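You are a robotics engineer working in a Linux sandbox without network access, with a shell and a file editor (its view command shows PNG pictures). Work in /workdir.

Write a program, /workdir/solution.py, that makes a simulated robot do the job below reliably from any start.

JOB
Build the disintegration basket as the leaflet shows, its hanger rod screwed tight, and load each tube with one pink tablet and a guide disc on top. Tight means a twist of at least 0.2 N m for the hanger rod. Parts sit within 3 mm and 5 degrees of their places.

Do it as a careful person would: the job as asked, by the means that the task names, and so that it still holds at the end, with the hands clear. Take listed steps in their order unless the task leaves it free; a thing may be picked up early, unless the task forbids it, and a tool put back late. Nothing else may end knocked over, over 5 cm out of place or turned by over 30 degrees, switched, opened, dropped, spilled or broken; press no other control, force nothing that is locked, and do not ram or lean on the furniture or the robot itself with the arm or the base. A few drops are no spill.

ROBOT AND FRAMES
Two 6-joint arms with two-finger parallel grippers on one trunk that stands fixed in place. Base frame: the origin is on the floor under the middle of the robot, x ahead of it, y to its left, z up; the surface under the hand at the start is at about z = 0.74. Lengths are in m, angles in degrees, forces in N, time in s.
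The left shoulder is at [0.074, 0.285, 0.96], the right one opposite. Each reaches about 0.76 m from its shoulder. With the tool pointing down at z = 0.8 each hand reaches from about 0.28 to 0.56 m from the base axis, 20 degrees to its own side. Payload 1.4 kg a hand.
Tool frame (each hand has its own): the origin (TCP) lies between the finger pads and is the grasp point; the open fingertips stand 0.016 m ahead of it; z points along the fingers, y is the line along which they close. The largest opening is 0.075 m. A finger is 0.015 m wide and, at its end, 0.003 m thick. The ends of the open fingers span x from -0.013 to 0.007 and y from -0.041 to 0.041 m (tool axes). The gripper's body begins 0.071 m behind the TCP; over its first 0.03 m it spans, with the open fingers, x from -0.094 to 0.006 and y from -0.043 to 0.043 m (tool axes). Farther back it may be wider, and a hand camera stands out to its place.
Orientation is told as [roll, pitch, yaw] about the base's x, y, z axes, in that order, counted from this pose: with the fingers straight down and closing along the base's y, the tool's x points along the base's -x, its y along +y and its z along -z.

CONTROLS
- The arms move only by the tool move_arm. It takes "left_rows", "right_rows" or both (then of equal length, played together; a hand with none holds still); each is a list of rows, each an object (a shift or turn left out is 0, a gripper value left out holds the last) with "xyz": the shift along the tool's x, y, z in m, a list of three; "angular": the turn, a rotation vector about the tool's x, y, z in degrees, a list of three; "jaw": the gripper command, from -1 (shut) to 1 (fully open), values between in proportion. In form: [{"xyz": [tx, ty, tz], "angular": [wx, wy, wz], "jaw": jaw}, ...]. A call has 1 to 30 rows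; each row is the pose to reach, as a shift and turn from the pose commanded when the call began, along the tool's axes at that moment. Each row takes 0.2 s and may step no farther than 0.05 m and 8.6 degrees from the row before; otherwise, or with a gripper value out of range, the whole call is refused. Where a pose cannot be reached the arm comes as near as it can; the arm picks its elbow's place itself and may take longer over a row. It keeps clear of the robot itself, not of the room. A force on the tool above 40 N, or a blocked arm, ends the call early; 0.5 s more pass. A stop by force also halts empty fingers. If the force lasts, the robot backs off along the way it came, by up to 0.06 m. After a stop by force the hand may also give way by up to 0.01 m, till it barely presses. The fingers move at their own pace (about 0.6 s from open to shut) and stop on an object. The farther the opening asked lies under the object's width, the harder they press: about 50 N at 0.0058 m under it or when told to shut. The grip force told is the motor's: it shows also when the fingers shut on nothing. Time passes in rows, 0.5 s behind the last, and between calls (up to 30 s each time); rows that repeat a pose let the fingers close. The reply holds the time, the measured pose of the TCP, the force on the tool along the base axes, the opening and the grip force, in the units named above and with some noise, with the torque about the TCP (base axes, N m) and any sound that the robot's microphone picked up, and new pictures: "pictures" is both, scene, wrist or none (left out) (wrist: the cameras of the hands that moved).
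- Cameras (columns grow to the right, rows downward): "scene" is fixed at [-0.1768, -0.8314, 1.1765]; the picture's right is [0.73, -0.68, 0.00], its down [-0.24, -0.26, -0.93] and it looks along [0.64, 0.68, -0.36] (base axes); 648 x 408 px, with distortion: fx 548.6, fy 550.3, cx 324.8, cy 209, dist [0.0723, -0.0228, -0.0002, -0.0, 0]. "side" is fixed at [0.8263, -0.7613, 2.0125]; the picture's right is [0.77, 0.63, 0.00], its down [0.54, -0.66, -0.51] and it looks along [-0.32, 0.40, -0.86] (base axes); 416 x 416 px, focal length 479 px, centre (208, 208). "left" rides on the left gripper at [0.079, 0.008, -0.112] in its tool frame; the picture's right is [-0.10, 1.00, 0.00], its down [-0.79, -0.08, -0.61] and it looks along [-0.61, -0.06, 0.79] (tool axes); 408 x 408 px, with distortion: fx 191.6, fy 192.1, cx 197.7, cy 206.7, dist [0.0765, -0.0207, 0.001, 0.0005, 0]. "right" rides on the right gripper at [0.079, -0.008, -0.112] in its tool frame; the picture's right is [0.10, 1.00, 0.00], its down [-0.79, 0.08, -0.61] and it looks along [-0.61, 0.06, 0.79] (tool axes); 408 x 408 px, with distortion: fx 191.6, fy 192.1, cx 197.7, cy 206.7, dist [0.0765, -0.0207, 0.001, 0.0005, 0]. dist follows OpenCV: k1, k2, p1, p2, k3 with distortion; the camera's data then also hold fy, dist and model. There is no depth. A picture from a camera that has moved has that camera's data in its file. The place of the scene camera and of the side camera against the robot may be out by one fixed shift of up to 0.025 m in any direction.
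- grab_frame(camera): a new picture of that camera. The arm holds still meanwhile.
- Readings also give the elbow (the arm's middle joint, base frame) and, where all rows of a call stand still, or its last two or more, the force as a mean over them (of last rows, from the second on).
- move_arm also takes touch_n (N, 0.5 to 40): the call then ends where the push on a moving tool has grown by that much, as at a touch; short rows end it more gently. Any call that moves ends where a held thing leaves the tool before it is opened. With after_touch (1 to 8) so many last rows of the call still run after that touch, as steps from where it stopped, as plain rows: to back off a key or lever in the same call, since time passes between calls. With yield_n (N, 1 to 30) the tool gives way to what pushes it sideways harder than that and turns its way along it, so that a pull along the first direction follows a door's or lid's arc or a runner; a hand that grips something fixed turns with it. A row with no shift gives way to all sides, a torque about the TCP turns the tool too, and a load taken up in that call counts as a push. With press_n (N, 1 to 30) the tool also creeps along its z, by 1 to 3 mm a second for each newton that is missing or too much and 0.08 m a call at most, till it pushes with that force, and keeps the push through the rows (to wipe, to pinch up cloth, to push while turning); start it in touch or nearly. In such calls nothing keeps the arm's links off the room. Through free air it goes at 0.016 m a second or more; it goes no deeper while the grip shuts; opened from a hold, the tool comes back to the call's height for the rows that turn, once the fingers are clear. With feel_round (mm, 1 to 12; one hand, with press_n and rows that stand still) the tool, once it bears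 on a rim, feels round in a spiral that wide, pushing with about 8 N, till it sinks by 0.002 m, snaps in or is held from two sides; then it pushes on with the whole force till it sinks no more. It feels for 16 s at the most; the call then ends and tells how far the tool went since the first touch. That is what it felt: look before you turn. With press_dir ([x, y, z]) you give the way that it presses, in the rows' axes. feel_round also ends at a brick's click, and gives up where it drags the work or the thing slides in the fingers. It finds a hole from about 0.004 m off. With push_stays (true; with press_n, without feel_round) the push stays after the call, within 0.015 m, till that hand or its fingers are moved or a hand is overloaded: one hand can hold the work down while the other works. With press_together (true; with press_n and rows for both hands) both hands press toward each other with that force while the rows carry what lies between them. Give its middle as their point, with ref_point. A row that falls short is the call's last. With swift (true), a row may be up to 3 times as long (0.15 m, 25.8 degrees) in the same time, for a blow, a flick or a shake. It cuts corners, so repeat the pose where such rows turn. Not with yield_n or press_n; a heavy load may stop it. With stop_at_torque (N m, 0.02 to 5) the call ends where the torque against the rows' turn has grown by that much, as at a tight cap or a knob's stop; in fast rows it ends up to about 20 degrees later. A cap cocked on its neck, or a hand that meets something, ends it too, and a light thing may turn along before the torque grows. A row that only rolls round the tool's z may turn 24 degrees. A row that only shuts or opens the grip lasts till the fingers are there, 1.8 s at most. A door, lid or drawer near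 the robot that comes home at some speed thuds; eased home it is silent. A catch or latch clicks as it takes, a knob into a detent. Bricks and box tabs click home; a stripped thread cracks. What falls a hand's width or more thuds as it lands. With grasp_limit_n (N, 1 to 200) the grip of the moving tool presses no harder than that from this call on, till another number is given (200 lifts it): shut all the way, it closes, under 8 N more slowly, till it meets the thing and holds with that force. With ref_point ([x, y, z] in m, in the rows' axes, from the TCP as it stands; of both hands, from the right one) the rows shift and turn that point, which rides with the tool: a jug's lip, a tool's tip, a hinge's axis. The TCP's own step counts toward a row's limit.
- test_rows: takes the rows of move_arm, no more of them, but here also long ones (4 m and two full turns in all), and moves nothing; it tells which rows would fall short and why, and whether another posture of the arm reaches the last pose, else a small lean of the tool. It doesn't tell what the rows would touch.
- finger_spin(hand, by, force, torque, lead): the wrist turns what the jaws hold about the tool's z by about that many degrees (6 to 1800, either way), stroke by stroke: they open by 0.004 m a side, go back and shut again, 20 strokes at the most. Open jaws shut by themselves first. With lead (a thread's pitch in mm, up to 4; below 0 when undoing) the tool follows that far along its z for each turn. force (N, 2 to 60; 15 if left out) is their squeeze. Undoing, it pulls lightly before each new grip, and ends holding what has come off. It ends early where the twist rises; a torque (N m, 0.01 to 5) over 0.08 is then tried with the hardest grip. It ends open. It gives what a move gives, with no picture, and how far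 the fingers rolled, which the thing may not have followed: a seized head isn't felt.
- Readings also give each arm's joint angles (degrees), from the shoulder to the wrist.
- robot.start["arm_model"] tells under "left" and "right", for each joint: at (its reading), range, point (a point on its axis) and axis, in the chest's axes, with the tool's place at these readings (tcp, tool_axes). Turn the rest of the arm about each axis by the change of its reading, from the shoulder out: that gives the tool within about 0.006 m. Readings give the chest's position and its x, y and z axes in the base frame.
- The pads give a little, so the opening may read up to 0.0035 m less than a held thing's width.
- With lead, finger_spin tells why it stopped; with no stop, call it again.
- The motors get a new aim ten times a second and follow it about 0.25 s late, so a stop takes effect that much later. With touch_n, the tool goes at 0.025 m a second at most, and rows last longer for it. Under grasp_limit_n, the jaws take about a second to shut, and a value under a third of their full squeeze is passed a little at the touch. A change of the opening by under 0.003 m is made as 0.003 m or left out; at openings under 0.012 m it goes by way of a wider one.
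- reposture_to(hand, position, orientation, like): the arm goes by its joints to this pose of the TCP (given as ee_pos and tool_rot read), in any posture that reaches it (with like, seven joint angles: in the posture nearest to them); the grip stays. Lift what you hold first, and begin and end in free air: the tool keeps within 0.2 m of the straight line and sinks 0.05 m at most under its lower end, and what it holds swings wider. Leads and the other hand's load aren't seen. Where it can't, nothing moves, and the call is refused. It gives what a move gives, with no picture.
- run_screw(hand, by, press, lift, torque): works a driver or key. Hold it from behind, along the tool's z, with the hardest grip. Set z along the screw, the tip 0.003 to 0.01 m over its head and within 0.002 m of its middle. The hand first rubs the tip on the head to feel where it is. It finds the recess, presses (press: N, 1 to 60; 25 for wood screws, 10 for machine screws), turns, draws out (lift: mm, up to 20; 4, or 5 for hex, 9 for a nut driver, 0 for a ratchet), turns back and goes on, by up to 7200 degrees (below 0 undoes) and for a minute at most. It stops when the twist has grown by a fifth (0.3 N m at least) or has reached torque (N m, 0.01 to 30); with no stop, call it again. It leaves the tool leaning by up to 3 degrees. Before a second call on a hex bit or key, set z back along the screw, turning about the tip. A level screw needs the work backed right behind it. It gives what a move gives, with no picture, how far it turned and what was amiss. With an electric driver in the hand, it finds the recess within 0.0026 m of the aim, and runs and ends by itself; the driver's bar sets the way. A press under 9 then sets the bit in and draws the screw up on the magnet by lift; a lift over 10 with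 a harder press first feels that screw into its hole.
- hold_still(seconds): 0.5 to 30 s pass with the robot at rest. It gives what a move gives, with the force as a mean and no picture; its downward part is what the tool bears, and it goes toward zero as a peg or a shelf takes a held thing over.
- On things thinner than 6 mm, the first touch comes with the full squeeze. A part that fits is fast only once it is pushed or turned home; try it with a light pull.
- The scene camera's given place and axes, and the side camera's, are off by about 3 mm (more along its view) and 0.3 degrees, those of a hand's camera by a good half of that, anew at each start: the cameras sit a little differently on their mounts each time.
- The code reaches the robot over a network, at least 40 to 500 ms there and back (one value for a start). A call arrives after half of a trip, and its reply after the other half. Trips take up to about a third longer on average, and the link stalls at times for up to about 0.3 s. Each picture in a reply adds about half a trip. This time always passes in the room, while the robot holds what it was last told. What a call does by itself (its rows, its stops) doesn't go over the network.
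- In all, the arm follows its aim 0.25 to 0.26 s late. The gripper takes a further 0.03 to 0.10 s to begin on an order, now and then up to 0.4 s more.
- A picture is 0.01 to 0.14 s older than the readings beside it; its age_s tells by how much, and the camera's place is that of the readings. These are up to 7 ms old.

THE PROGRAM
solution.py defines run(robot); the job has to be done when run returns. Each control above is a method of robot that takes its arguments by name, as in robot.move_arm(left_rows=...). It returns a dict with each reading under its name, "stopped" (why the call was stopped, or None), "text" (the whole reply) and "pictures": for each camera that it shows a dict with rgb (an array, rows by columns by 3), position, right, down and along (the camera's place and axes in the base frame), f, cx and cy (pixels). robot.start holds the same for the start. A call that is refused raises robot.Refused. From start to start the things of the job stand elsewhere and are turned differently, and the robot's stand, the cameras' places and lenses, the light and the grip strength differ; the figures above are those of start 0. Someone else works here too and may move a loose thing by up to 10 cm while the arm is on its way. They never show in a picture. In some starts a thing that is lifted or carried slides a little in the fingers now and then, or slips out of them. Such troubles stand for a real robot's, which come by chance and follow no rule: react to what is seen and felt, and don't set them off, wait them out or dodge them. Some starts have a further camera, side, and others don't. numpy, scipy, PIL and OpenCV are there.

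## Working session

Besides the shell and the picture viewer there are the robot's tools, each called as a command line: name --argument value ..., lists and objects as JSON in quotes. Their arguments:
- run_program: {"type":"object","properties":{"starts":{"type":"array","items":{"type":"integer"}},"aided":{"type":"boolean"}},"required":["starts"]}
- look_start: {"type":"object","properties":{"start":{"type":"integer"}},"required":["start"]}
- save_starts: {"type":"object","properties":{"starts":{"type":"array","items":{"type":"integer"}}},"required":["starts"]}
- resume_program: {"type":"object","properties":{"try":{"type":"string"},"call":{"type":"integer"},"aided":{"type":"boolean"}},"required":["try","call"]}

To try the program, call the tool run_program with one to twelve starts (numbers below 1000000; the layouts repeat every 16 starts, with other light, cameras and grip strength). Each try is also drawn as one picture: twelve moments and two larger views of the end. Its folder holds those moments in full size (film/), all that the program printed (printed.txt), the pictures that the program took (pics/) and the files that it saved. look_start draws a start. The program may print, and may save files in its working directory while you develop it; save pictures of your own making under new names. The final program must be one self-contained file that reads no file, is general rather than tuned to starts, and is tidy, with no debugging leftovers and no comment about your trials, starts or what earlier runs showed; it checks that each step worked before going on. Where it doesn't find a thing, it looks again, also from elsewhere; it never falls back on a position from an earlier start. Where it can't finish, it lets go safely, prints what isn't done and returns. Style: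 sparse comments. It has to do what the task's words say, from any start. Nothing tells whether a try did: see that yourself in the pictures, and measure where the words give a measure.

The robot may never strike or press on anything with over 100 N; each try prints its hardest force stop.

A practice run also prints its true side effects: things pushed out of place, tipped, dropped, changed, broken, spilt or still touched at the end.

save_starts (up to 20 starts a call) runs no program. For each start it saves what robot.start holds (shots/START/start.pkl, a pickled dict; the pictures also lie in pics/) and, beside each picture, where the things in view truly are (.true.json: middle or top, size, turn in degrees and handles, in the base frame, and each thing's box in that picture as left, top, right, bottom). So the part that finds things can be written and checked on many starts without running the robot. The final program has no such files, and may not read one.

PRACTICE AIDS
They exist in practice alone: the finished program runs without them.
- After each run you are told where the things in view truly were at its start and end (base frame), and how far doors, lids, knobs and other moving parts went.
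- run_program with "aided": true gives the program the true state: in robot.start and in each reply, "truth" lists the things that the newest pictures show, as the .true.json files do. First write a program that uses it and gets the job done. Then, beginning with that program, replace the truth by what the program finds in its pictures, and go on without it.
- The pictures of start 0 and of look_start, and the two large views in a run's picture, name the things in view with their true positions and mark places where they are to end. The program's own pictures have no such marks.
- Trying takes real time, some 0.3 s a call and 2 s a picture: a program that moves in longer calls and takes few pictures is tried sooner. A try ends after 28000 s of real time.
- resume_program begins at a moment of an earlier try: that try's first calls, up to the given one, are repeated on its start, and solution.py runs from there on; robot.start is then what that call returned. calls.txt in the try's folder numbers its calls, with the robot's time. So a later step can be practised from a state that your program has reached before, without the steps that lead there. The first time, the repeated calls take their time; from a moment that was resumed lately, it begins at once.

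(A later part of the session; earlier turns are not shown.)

View /workdir/runs/032_start37/film.png

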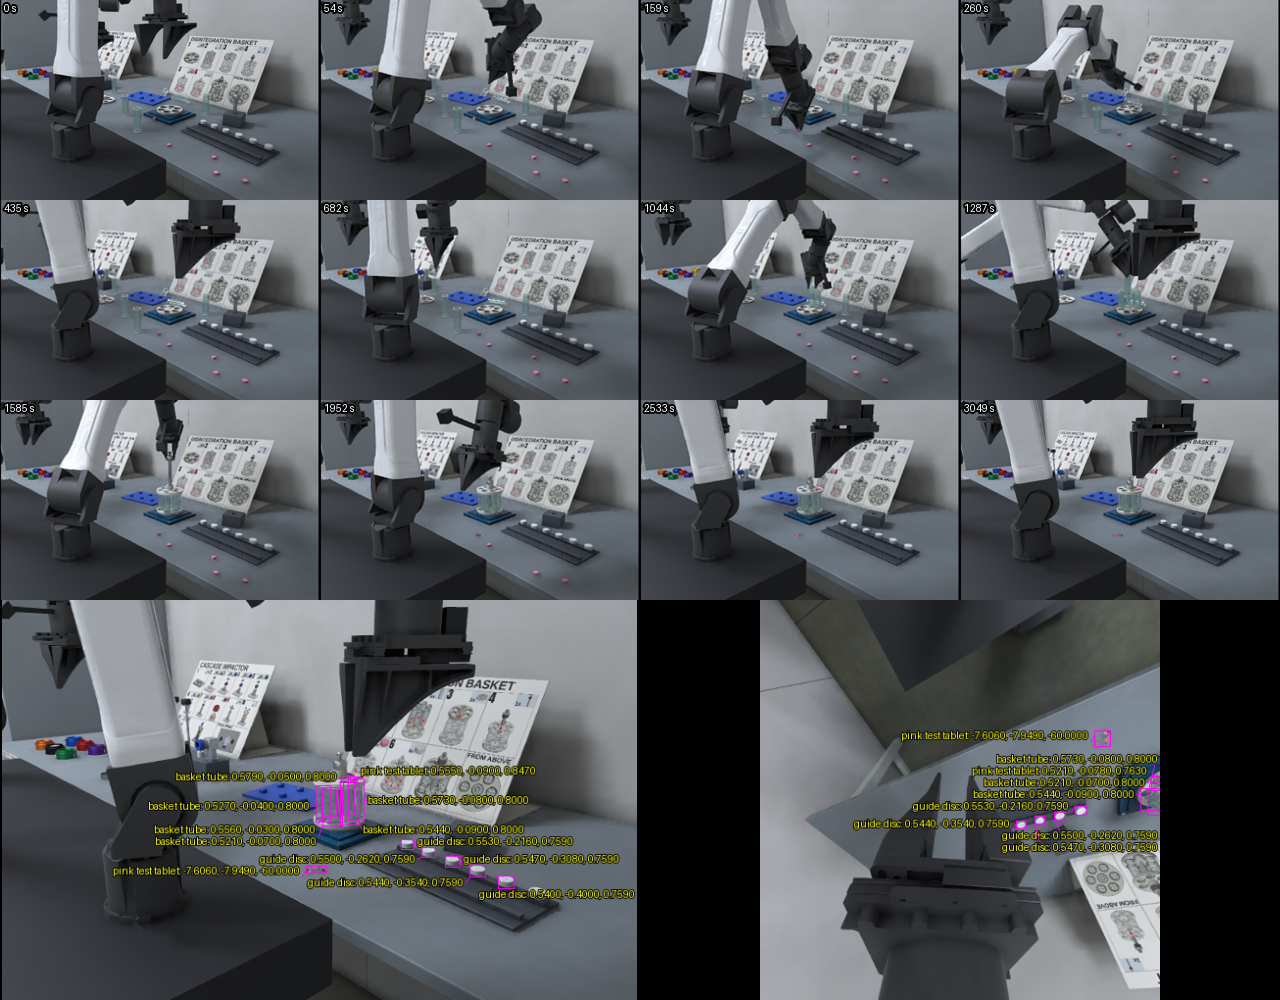

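```bash
cd /workdir && ls && wc -l src/*.py && cat src/p1_base.py src/p2_view.py
```

```text
build.py
cache.py
dev
e.py
err0.py
fing.py
fite.py
fitk.py
fitp.py
fitp2.py
fitt.py
fr.py
g.sh
maps.py
mont.py
off.py
pics
runs
s.sh
shots
solution.py
src
src_bak1
src_bak2
src_bak3
src_bak4
src_bak5
start0
sub.py
t.py
t1.py
t10.py
t11.py
t12.py
t13.py
t14.py
t15.py
t16.py
t17.py
t18.py
t19.py
t2.py
t20.py
t21.py
t22.py
t23.py
t24.py
t25.py
t26.py
t27.py
t28.py
t29.py
t3.py
t30.py
t31.py
t32.py
t33.py
t34.py
t35.py
t36.py
t37.py
t38.py
t39.py
t4.py
t40.py
t41.py
t42.py
t43.py
t44.py
t45.py
t46.py
t47.py
t48.py
t49.py
t5.py
t50.py
t50b.py
t51.py
t52.py
t53.py
t54.py
t55.py
t56.py
t57.py
t58.py
t59.py
t6.py
t60.py
t61.py
t7.py
t8.py
t9.py
up.py
v
    71 src/dev.py
   188 src/p1_base.py
   300 src/p2_view.py
   197 src/p3_arm.py
    85 src/p4_calib.py
   200 src/p5_find.py
   251 src/p6_plan.py
   204 src/p7_site.py
   215 src/p8_hand.py
   388 src/p9_job.py
     8 src/x_1.py
    20 src/x_2.py
    36 src/x_3.py
    36 src/x_4.py
    21 src/x_5.py
    39 src/x_cal.py
     8 src/x_rod.py
    20 src/x_survey.py
    10 src/z_run.py
  2297 total
"""Builds the disintegration basket and loads its tubes, guided by the two hand cameras.

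Poses are 4x4 matrices in the base frame, lengths in metres, angles in radians.
"""
import itertools
from contextlib import suppress
from functools import cached_property
from types import SimpleNamespace

import cv2
import numpy as np
from scipy import ndimage
from scipy.optimize import least_squares
from scipy.spatial.transform import Rotation

DEG = np.pi / 180
MM = 1e-3
X, Y, Z = 0, 1, 2

TABLE = 0.74
PLATE_R, HOLE_RING = 48 * MM, 31 * MM
PLATE_Z = TABLE + 26 * MM
POCKET_DEPTH, RECESS_DEPTH = 6 * MM, 4.5 * MM
TUBE_R, TUBE_LEN = 13 * MM, 77.5 * MM
LID_THICK, HUB_R, HUB_HEIGHT = 9 * MM, 12.3 * MM, 15 * MM
TABLET_R, TABLET_THICK = 6 * MM, 6 * MM
DISC_R, DISC_THICK = 10.35 * MM, 9.5 * MM
ROD_R, ROD_LEN, KNOB_R, KNOB_HEIGHT, BUTTON_HEIGHT = 6 * MM, 85 * MM, 13 * MM, 15.5 * MM, 18 * MM
HOLDER, DISC_RACK = (60 * MM, 60 * MM, 40 * MM), (270 * MM, 110 * MM, 6 * MM)
RAIL_OFFSET = 30 * MM
LID_TOP = TUBE_LEN - POCKET_DEPTH - RECESS_DEPTH + LID_THICK
HUB_TOP = LID_TOP + HUB_HEIGHT
HOLE_ANGLES = (90 + 60 * np.arange(6)) * DEG
HOLES = HOLE_RING * np.c_[np.cos(HOLE_ANGLES), np.sin(HOLE_ANGLES), np.zeros(6)]
BORES = np.array([[0, 0, 4.75], [6, 0, 4.75], [0, 6, 4.75], [-6, 0, 4.75], [0, -6, 4.75]]) * MM


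class Setback(Exception):
    """A step did not work out; it may be tried again."""


# ---------------------------------------------------------------- geometry

def rot(axis, angle):
    i, j = (axis + 1) % 3, (axis + 2) % 3
    T = np.tile(np.eye(4), np.shape(angle) + (1, 1))
    T[..., i, i] = T[..., j, j] = np.cos(angle)
    T[..., j, i] = np.sin(angle)
    T[..., i, j] = -np.sin(angle)
    return T


def at(p):
    T = np.tile(np.eye(4), np.shape(p)[:-1] + (1, 1))
    T[..., :3, 3] = p
    return T


def shift(x=0., y=0., z=0.):
    return at(np.stack(np.broadcast_arrays(x, y, z), -1))


def twist(v):
    """Pose from a shift and a rotation vector."""
    v = np.asarray(v, float)
    T = at(v[..., :3])
    T[..., :3, :3] = Rotation.from_rotvec(v[..., 3:]).as_matrix()
    return T


def untwist(T):
    return np.concatenate([T[..., :3, 3], Rotation.from_matrix(T[..., :3, :3]).as_rotvec()], -1)


def carry(T, points):
    return points @ np.swapaxes(T[..., :3, :3], -1, -2) + T[..., None, :3, 3]


def norm(v):
    return np.linalg.norm(v, axis=-1)


def unit(v):
    return v / norm(v)[..., None]


def wrap(angle, period=2 * np.pi):
    return (angle + period / 2) % period - period / 2


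def bearing(v):
    return np.arctan2(v[..., 1], v[..., 0])


def is_upright(pose):
    return abs(pose[2, 2]) > 0.9


def grid(*axes):
    return [a.ravel() for a in np.meshgrid(*axes, indexing='ij')]


inv = np.linalg.inv
DOWN = np.diag([-1., 1., -1., 1.])


def facing(yaw, lean):
    """Tool orientation with the fingers leaning from straight down toward the direction yaw."""
    return rot(Z, yaw) @ rot(Y, -lean) @ DOWN


# ---------------------------------------------------------------- the arms

UPPER_ARM, FOREARM, ELBOW_BEND, WRIST = 0.264, 0.2523, 0.24, 0.0742
WRIST_TO_TCP = np.array([0.044, 0, 0.1664])
JOINT_LOW = np.array([-148, -88, 2, -88, -88, -118]) * DEG
JOINT_HIGH = np.array([148, 118, 175, 88, 88, 118]) * DEG
MAX_OPENING = 75 * MM
CAMERA_MOUNT = {
    'left': shift(0.079, 0.0078, -0.113) @ rot(Z, 95.59 * DEG) @ rot(X, -37.74 * DEG),
    'right': shift(0.0793, -0.0082, -0.1116) @ rot(Z, 84.41 * DEG) @ rot(X, -37.72 * DEG)}


def link_frames(q):
    q = np.moveaxis(q, -1, 0)
    elbow = rot(Z, q[0]) @ shift(x=0.02) @ rot(Y, q[1]) @ shift(z=UPPER_ARM)
    forearm = elbow @ rot(Y, q[2] - ELBOW_BEND) @ shift(z=FOREARM)
    wrist = forearm @ rot(Y, q[3] + ELBOW_BEND) @ shift(z=WRIST)
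    return elbow, forearm, wrist, wrist @ rot(X, q[4]) @ rot(Z, q[5]) @ at(WRIST_TO_TCP)


def forward(q):
    """Tool poses in the frame of the arm's root."""
    return link_frames(q)[-1]


def inverse(T):
    """Joint angles for tool poses; NaN where the arm is too short."""
    w = T[..., :3, 3] - T[..., :3, :3] @ WRIST_TO_TCP
    swing = bearing(w)
    M = rot(Z, -swing) @ T
    dip = np.arctan2(M[..., 0, 2], M[..., 2, 2]) % (2 * np.pi)
    N = rot(Y, -dip) @ M
    r = norm(w[..., :2]) - 0.02 - WRIST * np.sin(dip)
    z = w[..., 2] - WRIST * np.cos(dip)
    c = (r * r + z * z - UPPER_ARM ** 2 - FOREARM ** 2) / (2 * UPPER_ARM * FOREARM)
    bend = np.arccos(np.where(abs(c) <= 1, c, np.nan))
    shoulder = np.arctan2(r, z) - np.arctan2(FOREARM * np.sin(bend), UPPER_ARM + FOREARM * np.cos(bend))
    elbow = bend + ELBOW_BEND
    return np.stack([swing, shoulder, elbow, dip - shoulder - elbow,
                     np.arctan2(-N[..., 1, 2], N[..., 2, 2]), np.arctan2(-N[..., 0, 1], N[..., 0, 0])], -1)


def sag(q):
    """How far the shoulder and the wrist give under the arm's own weight."""
    dip = q[..., 1:4].sum(-1)
    out = np.zeros(np.shape(q))
    out[..., 1] = (0.2 + 0.35 * np.sin(q[..., 1])) * DEG
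    out[..., 3] = 0.55 * np.sin(dip) * DEG
    out[..., 4] = 0.34 * np.cos(dip) * np.sin(q[..., 4]) * DEG
    return out


def finger_points():
    """Surface points of one finger; y counts outward from its pad."""
    points = []
    for z in (16, 13, 10, 6, 2, -3, -9, -16, -25, -36, -50, -64, -78):
        back = np.interp(z, (-50, -14, 10, 16), (-94, -38, -13, -7))
        thick = np.interp(z, (-55, -19, -10, 0, 16), (29, 10.3, 6.8, 4.7, 3))
        xs = np.linspace(back, 7.5, int((7.5 - back) / (5 if z > -5 else 11)) + 2)
        points += [(x, y, z) for x in xs for y in (0, thick)]
    return np.array(points) * MM


def palm_balls():
    """Balls (x, y, z, radius) round the gripper's body and its camera."""
    balls = [(x, y, z, 12) for x in (-84, -64, -44, -24, -4) for y in (-36, -12, 12, 36) for z in (-80, -96)]
    balls += [(-44, 0, z, 34) for z in (-120, -145, -170)]
    balls += [(x, 0, -125, 9) for x in (0, 20, 40, 60)] + [(87, y, -122, 16) for y in (-8, 8)]
    return np.array(balls, float) * MM


FINGER, PALM = finger_points(), palm_balls()


def hand_balls(opening):
    finger = np.c_[FINGER + [0, opening / 2, 0], np.zeros(len(FINGER))]
    return np.vstack([finger, finger * [1, -1, 1, 1], PALM])


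# ---------------------------------------------------------------- pictures

def sample(image, uv, mode=cv2.INTER_LINEAR):
    uv = np.asarray(uv, np.float32)
    flat = uv.reshape(-1, uv.shape[-2], 2)
    values = cv2.remap(image, flat, None, mode, borderMode=cv2.BORDER_REPLICATE)
    return values.reshape(uv.shape[:-1] + image.shape[2:])


def is_teal(rgb):
    r, g, b = np.moveaxis(cv2.blur(rgb, (3, 3)), -1, 0)
    return (r < 0.6 * g) & (g > 0.52 * b) & (g < 1.05 * b) & (b > 0.2 * np.median(b))


def is_blue(colour):
    return (colour[..., 2] > 1.45 * colour[..., 1]) & (colour[..., 2] > 0.8)


class View:
    """One picture of a hand camera. Its pose follows the arm's calibration."""

    def __init__(self, arm, picture):
        self.arm, self.opening = arm, arm.opening
        self.rgb = picture['rgb'].astype(np.float32)
        self.focal = np.array([picture['f'], picture.get('fy', picture['f'])])
        self.centre = np.array([picture['cx'], picture['cy']])
        self.dist = np.array(picture.get('dist', np.zeros(5)), float)
        given = at(picture['position'])
        given[:3, :3] = Rotation.from_matrix(np.transpose([picture[k] for k in ('right', 'down', 'along')])).as_matrix()
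        self.reading = inverse(at(-arm.told_root) @ given @ inv(CAMERA_MOUNT[arm.side]))
        self.reading[0] -= arm.slack
        self.update()
        self.open_sky = self.not_hidden_by_hand()

    @cached_property
    def colour(self):
        """The picture with the bench top as (1, 1, 1)."""
        some = cv2.blur(self.rgb, (3, 3))[20:260:3, ::3][self.open_sky[20:260:3, ::3] > 0] + 0.01
        relative = some / self.arm.bench_colour
        hue = np.ptp(relative, axis=1) / relative.mean(1)
        return self.rgb / np.median(some[hue <= max(0.15, np.quantile(hue, 0.2))], 0)

    @cached_property
    def grey(self):
        return self.colour.mean(2)

    @property
    def relief(self):
        """The same, for edges that may be bright on either side."""
        return self.grey

    @cached_property
    def green(self):
        """The tint of the glass: on grey it looks green, on the blue rack pale. NaN where it cannot be told."""
        colour = cv2.GaussianBlur(self.colour, (0, 0), 0.8)
        green = colour @ np.float32([-0.5, 1, -0.5])
        blue = cv2.morphologyEx(is_blue(colour).astype(np.uint8), cv2.MORPH_CLOSE, np.ones((25, 25), np.uint8))
        unclear = cv2.dilate(blue | is_teal(self.colour), np.ones((7, 7), np.uint8)) > 0
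        level = np.clip(128 + 400 * np.where(unclear, 0, green), 0, 255).astype(np.uint8)
        green = np.where(unclear, np.nan, green - (cv2.medianBlur(level, 91) - np.float32(127.5)) / 400)
        rack = cv2.erode(blue, np.ones((5, 5), np.uint8)) > 0
        if rack.any():
            pale = colour[rack, 0] / (colour[rack, 2] + 0.01)
            green[rack] = 0.3 * (pale - np.median(pale))
        return green

    @cached_property
    def pink(self):
        return self.colour @ np.float32([1, -1, 0])

    def update(self):
        self.tool = self.arm.pose(self.arm.to_true(self.reading))
        self.pose = self.tool @ self.arm.mount
        self.eye = self.pose[:3, 3]

    def image_of(self, local):
        x, y = np.moveaxis(local[..., :2] / np.maximum(local[..., 2:], 0.3 * norm(local)[..., None]), -1, 0)
        k1, k2, p1, p2 = self.dist[:4]
        r = x * x + y * y
        gain = 1 + k1 * np.minimum(r, 2.5) + k2 * np.minimum(r, 2.5) ** 2
        return np.stack([x * gain + 2 * p1 * x * y + p2 * (r + 2 * x * x),
                         y * gain + p1 * (r + 2 * y * y) + 2 * p2 * x * y], -1) * self.focal + self.centre

    def pixel(self, points):
        return self.image_of((points - self.eye) @ self.pose[:3, :3])

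    def ray(self, uv):
        K = np.array([[self.focal[0], 0, self.centre[0]], [0, self.focal[1], self.centre[1]], [0, 0, 1]])
        flat = cv2.undistortPoints(np.array(uv, float).reshape(-1, 1, 2), K, self.dist)[:, 0]
        return unit(np.c_[flat, np.ones(len(flat))] @ self.pose[:3, :3].T).reshape(np.shape(uv)[:-1] + (3,))

    def at_height(self, uv, z):
        d = self.ray(uv)
        return self.eye + d * ((z - self.eye[2]) / np.minimum(d[..., 2], -0.02))[..., None]

    def not_hidden_by_hand(self):
        mask = np.zeros(self.rgb.shape[:2], np.uint8)
        mask[2:-2, 2:-2] = 1
        finger = FINGER + [0, self.opening / 2, 0]
        body = np.transpose(grid((-0.094, 0.008), (-0.052, 0.052), (-0.058, -0.15)))
        parts = [finger[(finger[:, 2] >= low) & (finger[:, 2] <= high)] * [1, side, 1]
                 for side in (-1, 1) for low, high in ((-0.017, 1), (-1, -0.015))]
        for part in parts + [body]:
            uv = self.image_of(carry(inv(self.arm.mount), part))
            cv2.fillConvexPoly(mask, cv2.convexHull(uv.round().astype(np.int32)), 0)
        return cv2.erode(mask, np.ones((5, 5), np.uint8))

    def shows(self, points):
        return sample(self.open_sky, self.pixel(np.atleast_2d(points)), cv2.INTER_NEAREST) > 0

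    def plan(self, image, xs, ys, z):
        """The picture laid onto a level plane, and where that plane is in view."""
        uv = self.pixel(np.stack(np.broadcast_arrays(xs[:, None], ys[None, :], z), -1))
        return sample(image, uv), sample(self.open_sky, uv, cv2.INTER_NEAREST) > 0


# ---------------------------------------------------------------- fitting outlines to pictures

FAINTEST = {'grey': 0.025, 'relief': 0.035, 'green': 0.012, 'pink': 0.05}


def circle(centre, radius, count, eye):
    """Points, tangents and outward normals of a level circle, and which points face the eye."""
    a = (np.arange(count) + 0.5) * 2 * np.pi / count
    out = np.c_[np.cos(a), np.sin(a), 0 * a]
    points = np.asarray(centre) + radius * out
    return points, np.cross([0, 0, 1.], out), out, ((eye - points) * out).sum(1) > 0


def outline(*pieces):
    """Joins pieces (points, tangents, directions to the darker side, which of them to keep)."""
    return [np.concatenate([piece[k][piece[3]] for piece in pieces]) for k in range(3)]


def behind_post(points, eye, centre, radius, low, high):
    """Which points an upright cylinder hides from the eye."""
    heights = np.linspace(low, high, 8)[:, None]
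    t = np.clip((heights - points[:, 2]) / (eye[2] - points[:, 2]), 0, 1)[..., None]
    crossing = points + t * (eye - points)
    return ((norm(crossing[..., :2] - centre[:2]) < radius) & (t[..., 0] > 0)).any(0)


def find_edges(view, channel, T, points, tangents, darker, reach):
    """Searches across each point of an outline for a step in a channel, or a bright line if it has no dark side."""
    image = getattr(view, channel)
    uv, along, across = (view.pixel(carry(T, points + 1e-4 * d)) for d in (0, tangents, darker))
    along = unit(along - uv + 1e-12)
    normal = along[:, ::-1] * [-1, 1]
    normal *= np.where(((across - uv) * normal).sum(1) < 0, -1, 1)[:, None]
    steps = np.arange(-reach - 2, reach + 2.01, 0.5)
    line = uv[:, None] + normal[:, None] * steps[:, None]
    profile = sum(sample(image, line + k * along[:, None], cv2.INTER_CUBIC) for k in (-0.8, 0, 0.8)) / 3
    known = ~np.isnan(profile[:, len(steps) // 2])
    ridge = profile[:, 4:-4] - (profile[:, :-8] + profile[:, 8:]) / 2
    response = np.where(norm(darker)[:, None] > 0, profile[:, 3:-5] - profile[:, 5:-3], ridge / 2)
    response = np.nan_to_num(abs(response) if channel == 'relief' else response)
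    before, here, after = response[:, :-2], response[:, 1:-1], response[:, 2:]
    steps = steps[5:-5]
    peaks = np.where((here >= before) & (here > after), here, 0)
    best = np.arange(len(uv)), (peaks * np.exp(-0.5 * (steps / reach) ** 2)).argmax(1)
    offset = steps[best[1]] + (before - after)[best] / (4 * np.minimum((before - 2 * here + after)[best], -1e-6))
    seen = known & (sample(view.open_sky, uv, cv2.INTER_NEAREST) > 0)
    found = seen & (peaks[best] > FAINTEST[channel])
    return SimpleNamespace(view=view, points=points[found], uv=(uv + normal * offset[:, None])[found], normal=normal[found],
                           is_step=(norm(darker[found]) > 0) & (channel != 'relief'), sought=seen.sum())


class Fit:
    """The pose of an outline that best matches some pictures, held near a guess by slack (in its own axes)."""

    GLOW = 0.3  # pixels by which bright faces may look larger than they are

    def __init__(self, views, shape, guess, slack, reaches=(4, 3, 2, 1.5)):
        slack = np.diag(slack) if np.ndim(slack) == 1 else slack
        x = np.zeros(7)
        probes = np.vstack([np.zeros(6), np.eye(6) * 1e-5])
        for reach in reaches:
            T = guess @ twist(slack @ x[:6])
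            edges = [find_edges(view, channel, T, *lines, reach) for view in views
                     for channel, lines in shape(carry(inv(T), view.eye[None])[0]).items()]
            glow = self.GLOW * np.concatenate([e.is_step for e in edges])
            for _ in range(3):
                T = guess @ twist(slack @ x[:6] + probes)
                errors = np.hstack([((e.view.pixel(carry(T, e.points)) - e.uv) * e.normal).sum(-1) for e in edges])
                miss = errors[0] + glow * x[6]
                slope = np.vstack([slack.T @ (errors[1:] - errors[0]) * 1e5, glow])
                weighted = slope / (1 + (miss / (0.25 * reach)) ** 2) / 0.6 ** 2
                information = weighted @ slope.T + np.eye(7)
                x -= np.linalg.solve(information, weighted @ miss + x)
        self.pose = guess @ twist(slack @ x[:6])
        self.place = self.pose[:3, 3]
        self.spread = slack @ inv(information)[:6, :6] @ slack.T
        self.edges, self.miss = edges, miss  #D
        self.count = int((abs(miss) < 0.7).sum())
        self.quality = self.count / max(sum(e.sought for e in edges), 1)


def slack(across, up, tilt, spin):
    return [across * MM, across * MM, up * MM, tilt * DEG, tilt * DEG, spin * DEG]


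def slack_about(frame, amounts):
    """Slack along and about the axes of a frame that is given in the fitted thing's own."""
    return untwist(frame @ twist(np.diag(amounts) * 1e-3) @ inv(frame)).T * 1e3


def hole_rims(eye, near_radius, far_radius, far_drop, holes=HOLES):
    for centre in holes:
        points, tangents, out, near = circle(centre, near_radius, 24, eye)
        points[~near] = centre + far_radius * out[~near] - [0, 0, far_drop]
        yield points, tangents, -out, np.ones(24, bool)


def base_shape(eye, open_holes=HOLES):
    """The lower plate on its stand, about the middle of the plate's top."""
    points, tangents, out, near = circle((0, 0, 0), PLATE_R, 72, eye)
    points[near, 2] = -6.4 * MM
    pieces = [(points, tangents, out, np.ones(72, bool)), *hole_rims(eye, 13.95 * MM, 13.4 * MM, 1 * MM, open_holes)]
    for x, y in itertools.product((-63 * MM, 63 * MM), repeat=2):
        pieces.append(circle((x, y, -14.7 * MM), 4 * MM, 10, eye)[:3] + (np.ones(10, bool),))
    return {'grey': outline(*pieces)}


def lid_shape(eye):
    """The top plate, about the middle of its flat top."""
    pieces = [circle((0, 0, 0), PLATE_R, 72, eye)[:3] + (np.ones(72, bool),)]
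    pieces += hole_rims(eye, 11.7 * MM, 10.7 * MM, 1.5 * MM)
    seen = [~behind_post(piece[0], eye, np.zeros(3), HUB_R + MM, 0, HUB_HEIGHT) for piece in pieces]
    return {'grey': outline(*[piece[:3] + (keep,) for piece, keep in zip(pieces, seen)])}


def cylinder_pieces(eye, radius, low, high, count):
    """The silhouette of a cylinder along z."""
    for z, end_in_view in ((low, eye[2] < low), (high, eye[2] > high)):
        points, tangents, out, near = circle((0, 0, z), radius, count, eye)
        yield points, tangents, unit(out + [0, 0, 1 if z == high else -1]), near != end_in_view
    zs = np.linspace(low, high, int(count * (high - low) / (2 * np.pi * radius)) + 3)[1:-1]
    for side in (-1, 1):
        angle = bearing(eye) + side * np.arccos(min(radius / norm(eye[:2]), 1))
        out = np.tile([np.cos(angle), np.sin(angle), 0], (len(zs), 1))
        yield radius * out + np.outer(zs, [0, 0, 1]), 0 * out + [0, 0, 1], out, np.full(len(zs), norm(eye[:2]) > 1.3 * radius)


def box_shape(size):
    """The silhouette of a dark box."""
    def shape(eye):
        half, pieces = np.array(size) / 2, []
        for axis, a, b in itertools.product(range(3), (-1, 1), (-1, 1)):
            i, j = (axis + 1) % 3, (axis + 2) % 3
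            points = np.zeros((min(int(size[axis] / 0.005), 16), 3))
            points[:, axis] = np.linspace(-0.88, 0.88, len(points)) * half[axis]
            points[:, i], points[:, j] = a * half[i], b * half[j]
            inward = 0 * points - a * np.eye(3)[i] - b * np.eye(3)[j]
            on_outline = (a * eye[i] > half[i]) != (b * eye[j] > half[j])
            pieces.append((points, 0 * points + np.eye(3)[axis], inward, np.full(len(points), on_outline)))
        return {'grey': outline(*pieces)}
    return shape


def rim_shape(eye, heights=(TUBE_LEN / 2,)):
    """The bright cut end of a tube."""
    rings = [circle((0, 0, z), 12 * MM, 24, eye) for z in heights]
    return {'grey': outline(*[(points, tangents, 0 * out, np.ones(24, bool)) for points, tangents, out, _ in rings])}


def tube_shape(eye):
    return {'green': outline(*cylinder_pieces(eye, TUBE_R, -TUBE_LEN / 2, TUBE_LEN / 2, 16)),
            **rim_shape(eye, (-TUBE_LEN / 2, TUBE_LEN / 2))}


def tablet_shape(eye):
    return {'pink': outline(*cylinder_pieces(eye, TABLET_R, -TABLET_THICK / 2, TABLET_THICK / 2, 20))}


def rod_shape(eye):
    shaft = list(cylinder_pieces(eye, ROD_R, -ROD_LEN, -KNOB_R * eye[2] / norm(eye[:2]) - 2 * MM, 24))
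    return {'relief': outline(*cylinder_pieces(eye, KNOB_R, 0, KNOB_HEIGHT, 28), shaft[0], *shaft[2:])}


def disc_shape(eye):
    return {'grey': outline(circle((0, 0, DISC_THICK / 2), DISC_R, 28, eye)[:3] + (np.ones(28, bool),))}


def match_bores(view, guess, slack):
    """The pose of a disc, from the five dark bores in its top, and how clearly they show."""
    lines = np.ones((1, 7)), np.ones((5, 1)), np.eye(5), np.eye(5)[::-1]
    light = np.minimum.reduce([cv2.morphologyEx(view.grey, cv2.MORPH_CLOSE, np.uint8(line)) for line in lines])
    spots = cv2.GaussianBlur(1 - view.grey / (light + 0.01), (0, 0), 0.6)
    random = np.random.default_rng(0)
    x, spins = random.normal(size=(30000, 6)), random.uniform(0, np.pi / 2, 30000)
    for spread in (0.25, 0.15, 0.08, 0.04, 0.02, 0):
        poses = guess @ twist(x @ slack.T) @ rot(Z, spins)
        darkness = np.maximum(sample(spots, view.pixel(carry(poses, BORES)), cv2.INTER_CUBIC), 0)
        best = np.argsort(0.001 * norm(x) ** 2 - np.sqrt(darkness).mean(1))[:300]
        pose, clearness = poses[best[0]], np.sort(darkness[best[0]])[1]
        x = np.repeat(x[best], 15, 0) + spread * random.normal(size=(4500, 6))
        spins = np.repeat(spins[best], 15) + 0.4 * spread * random.normal(size=4500)
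    return pose, clearness
```

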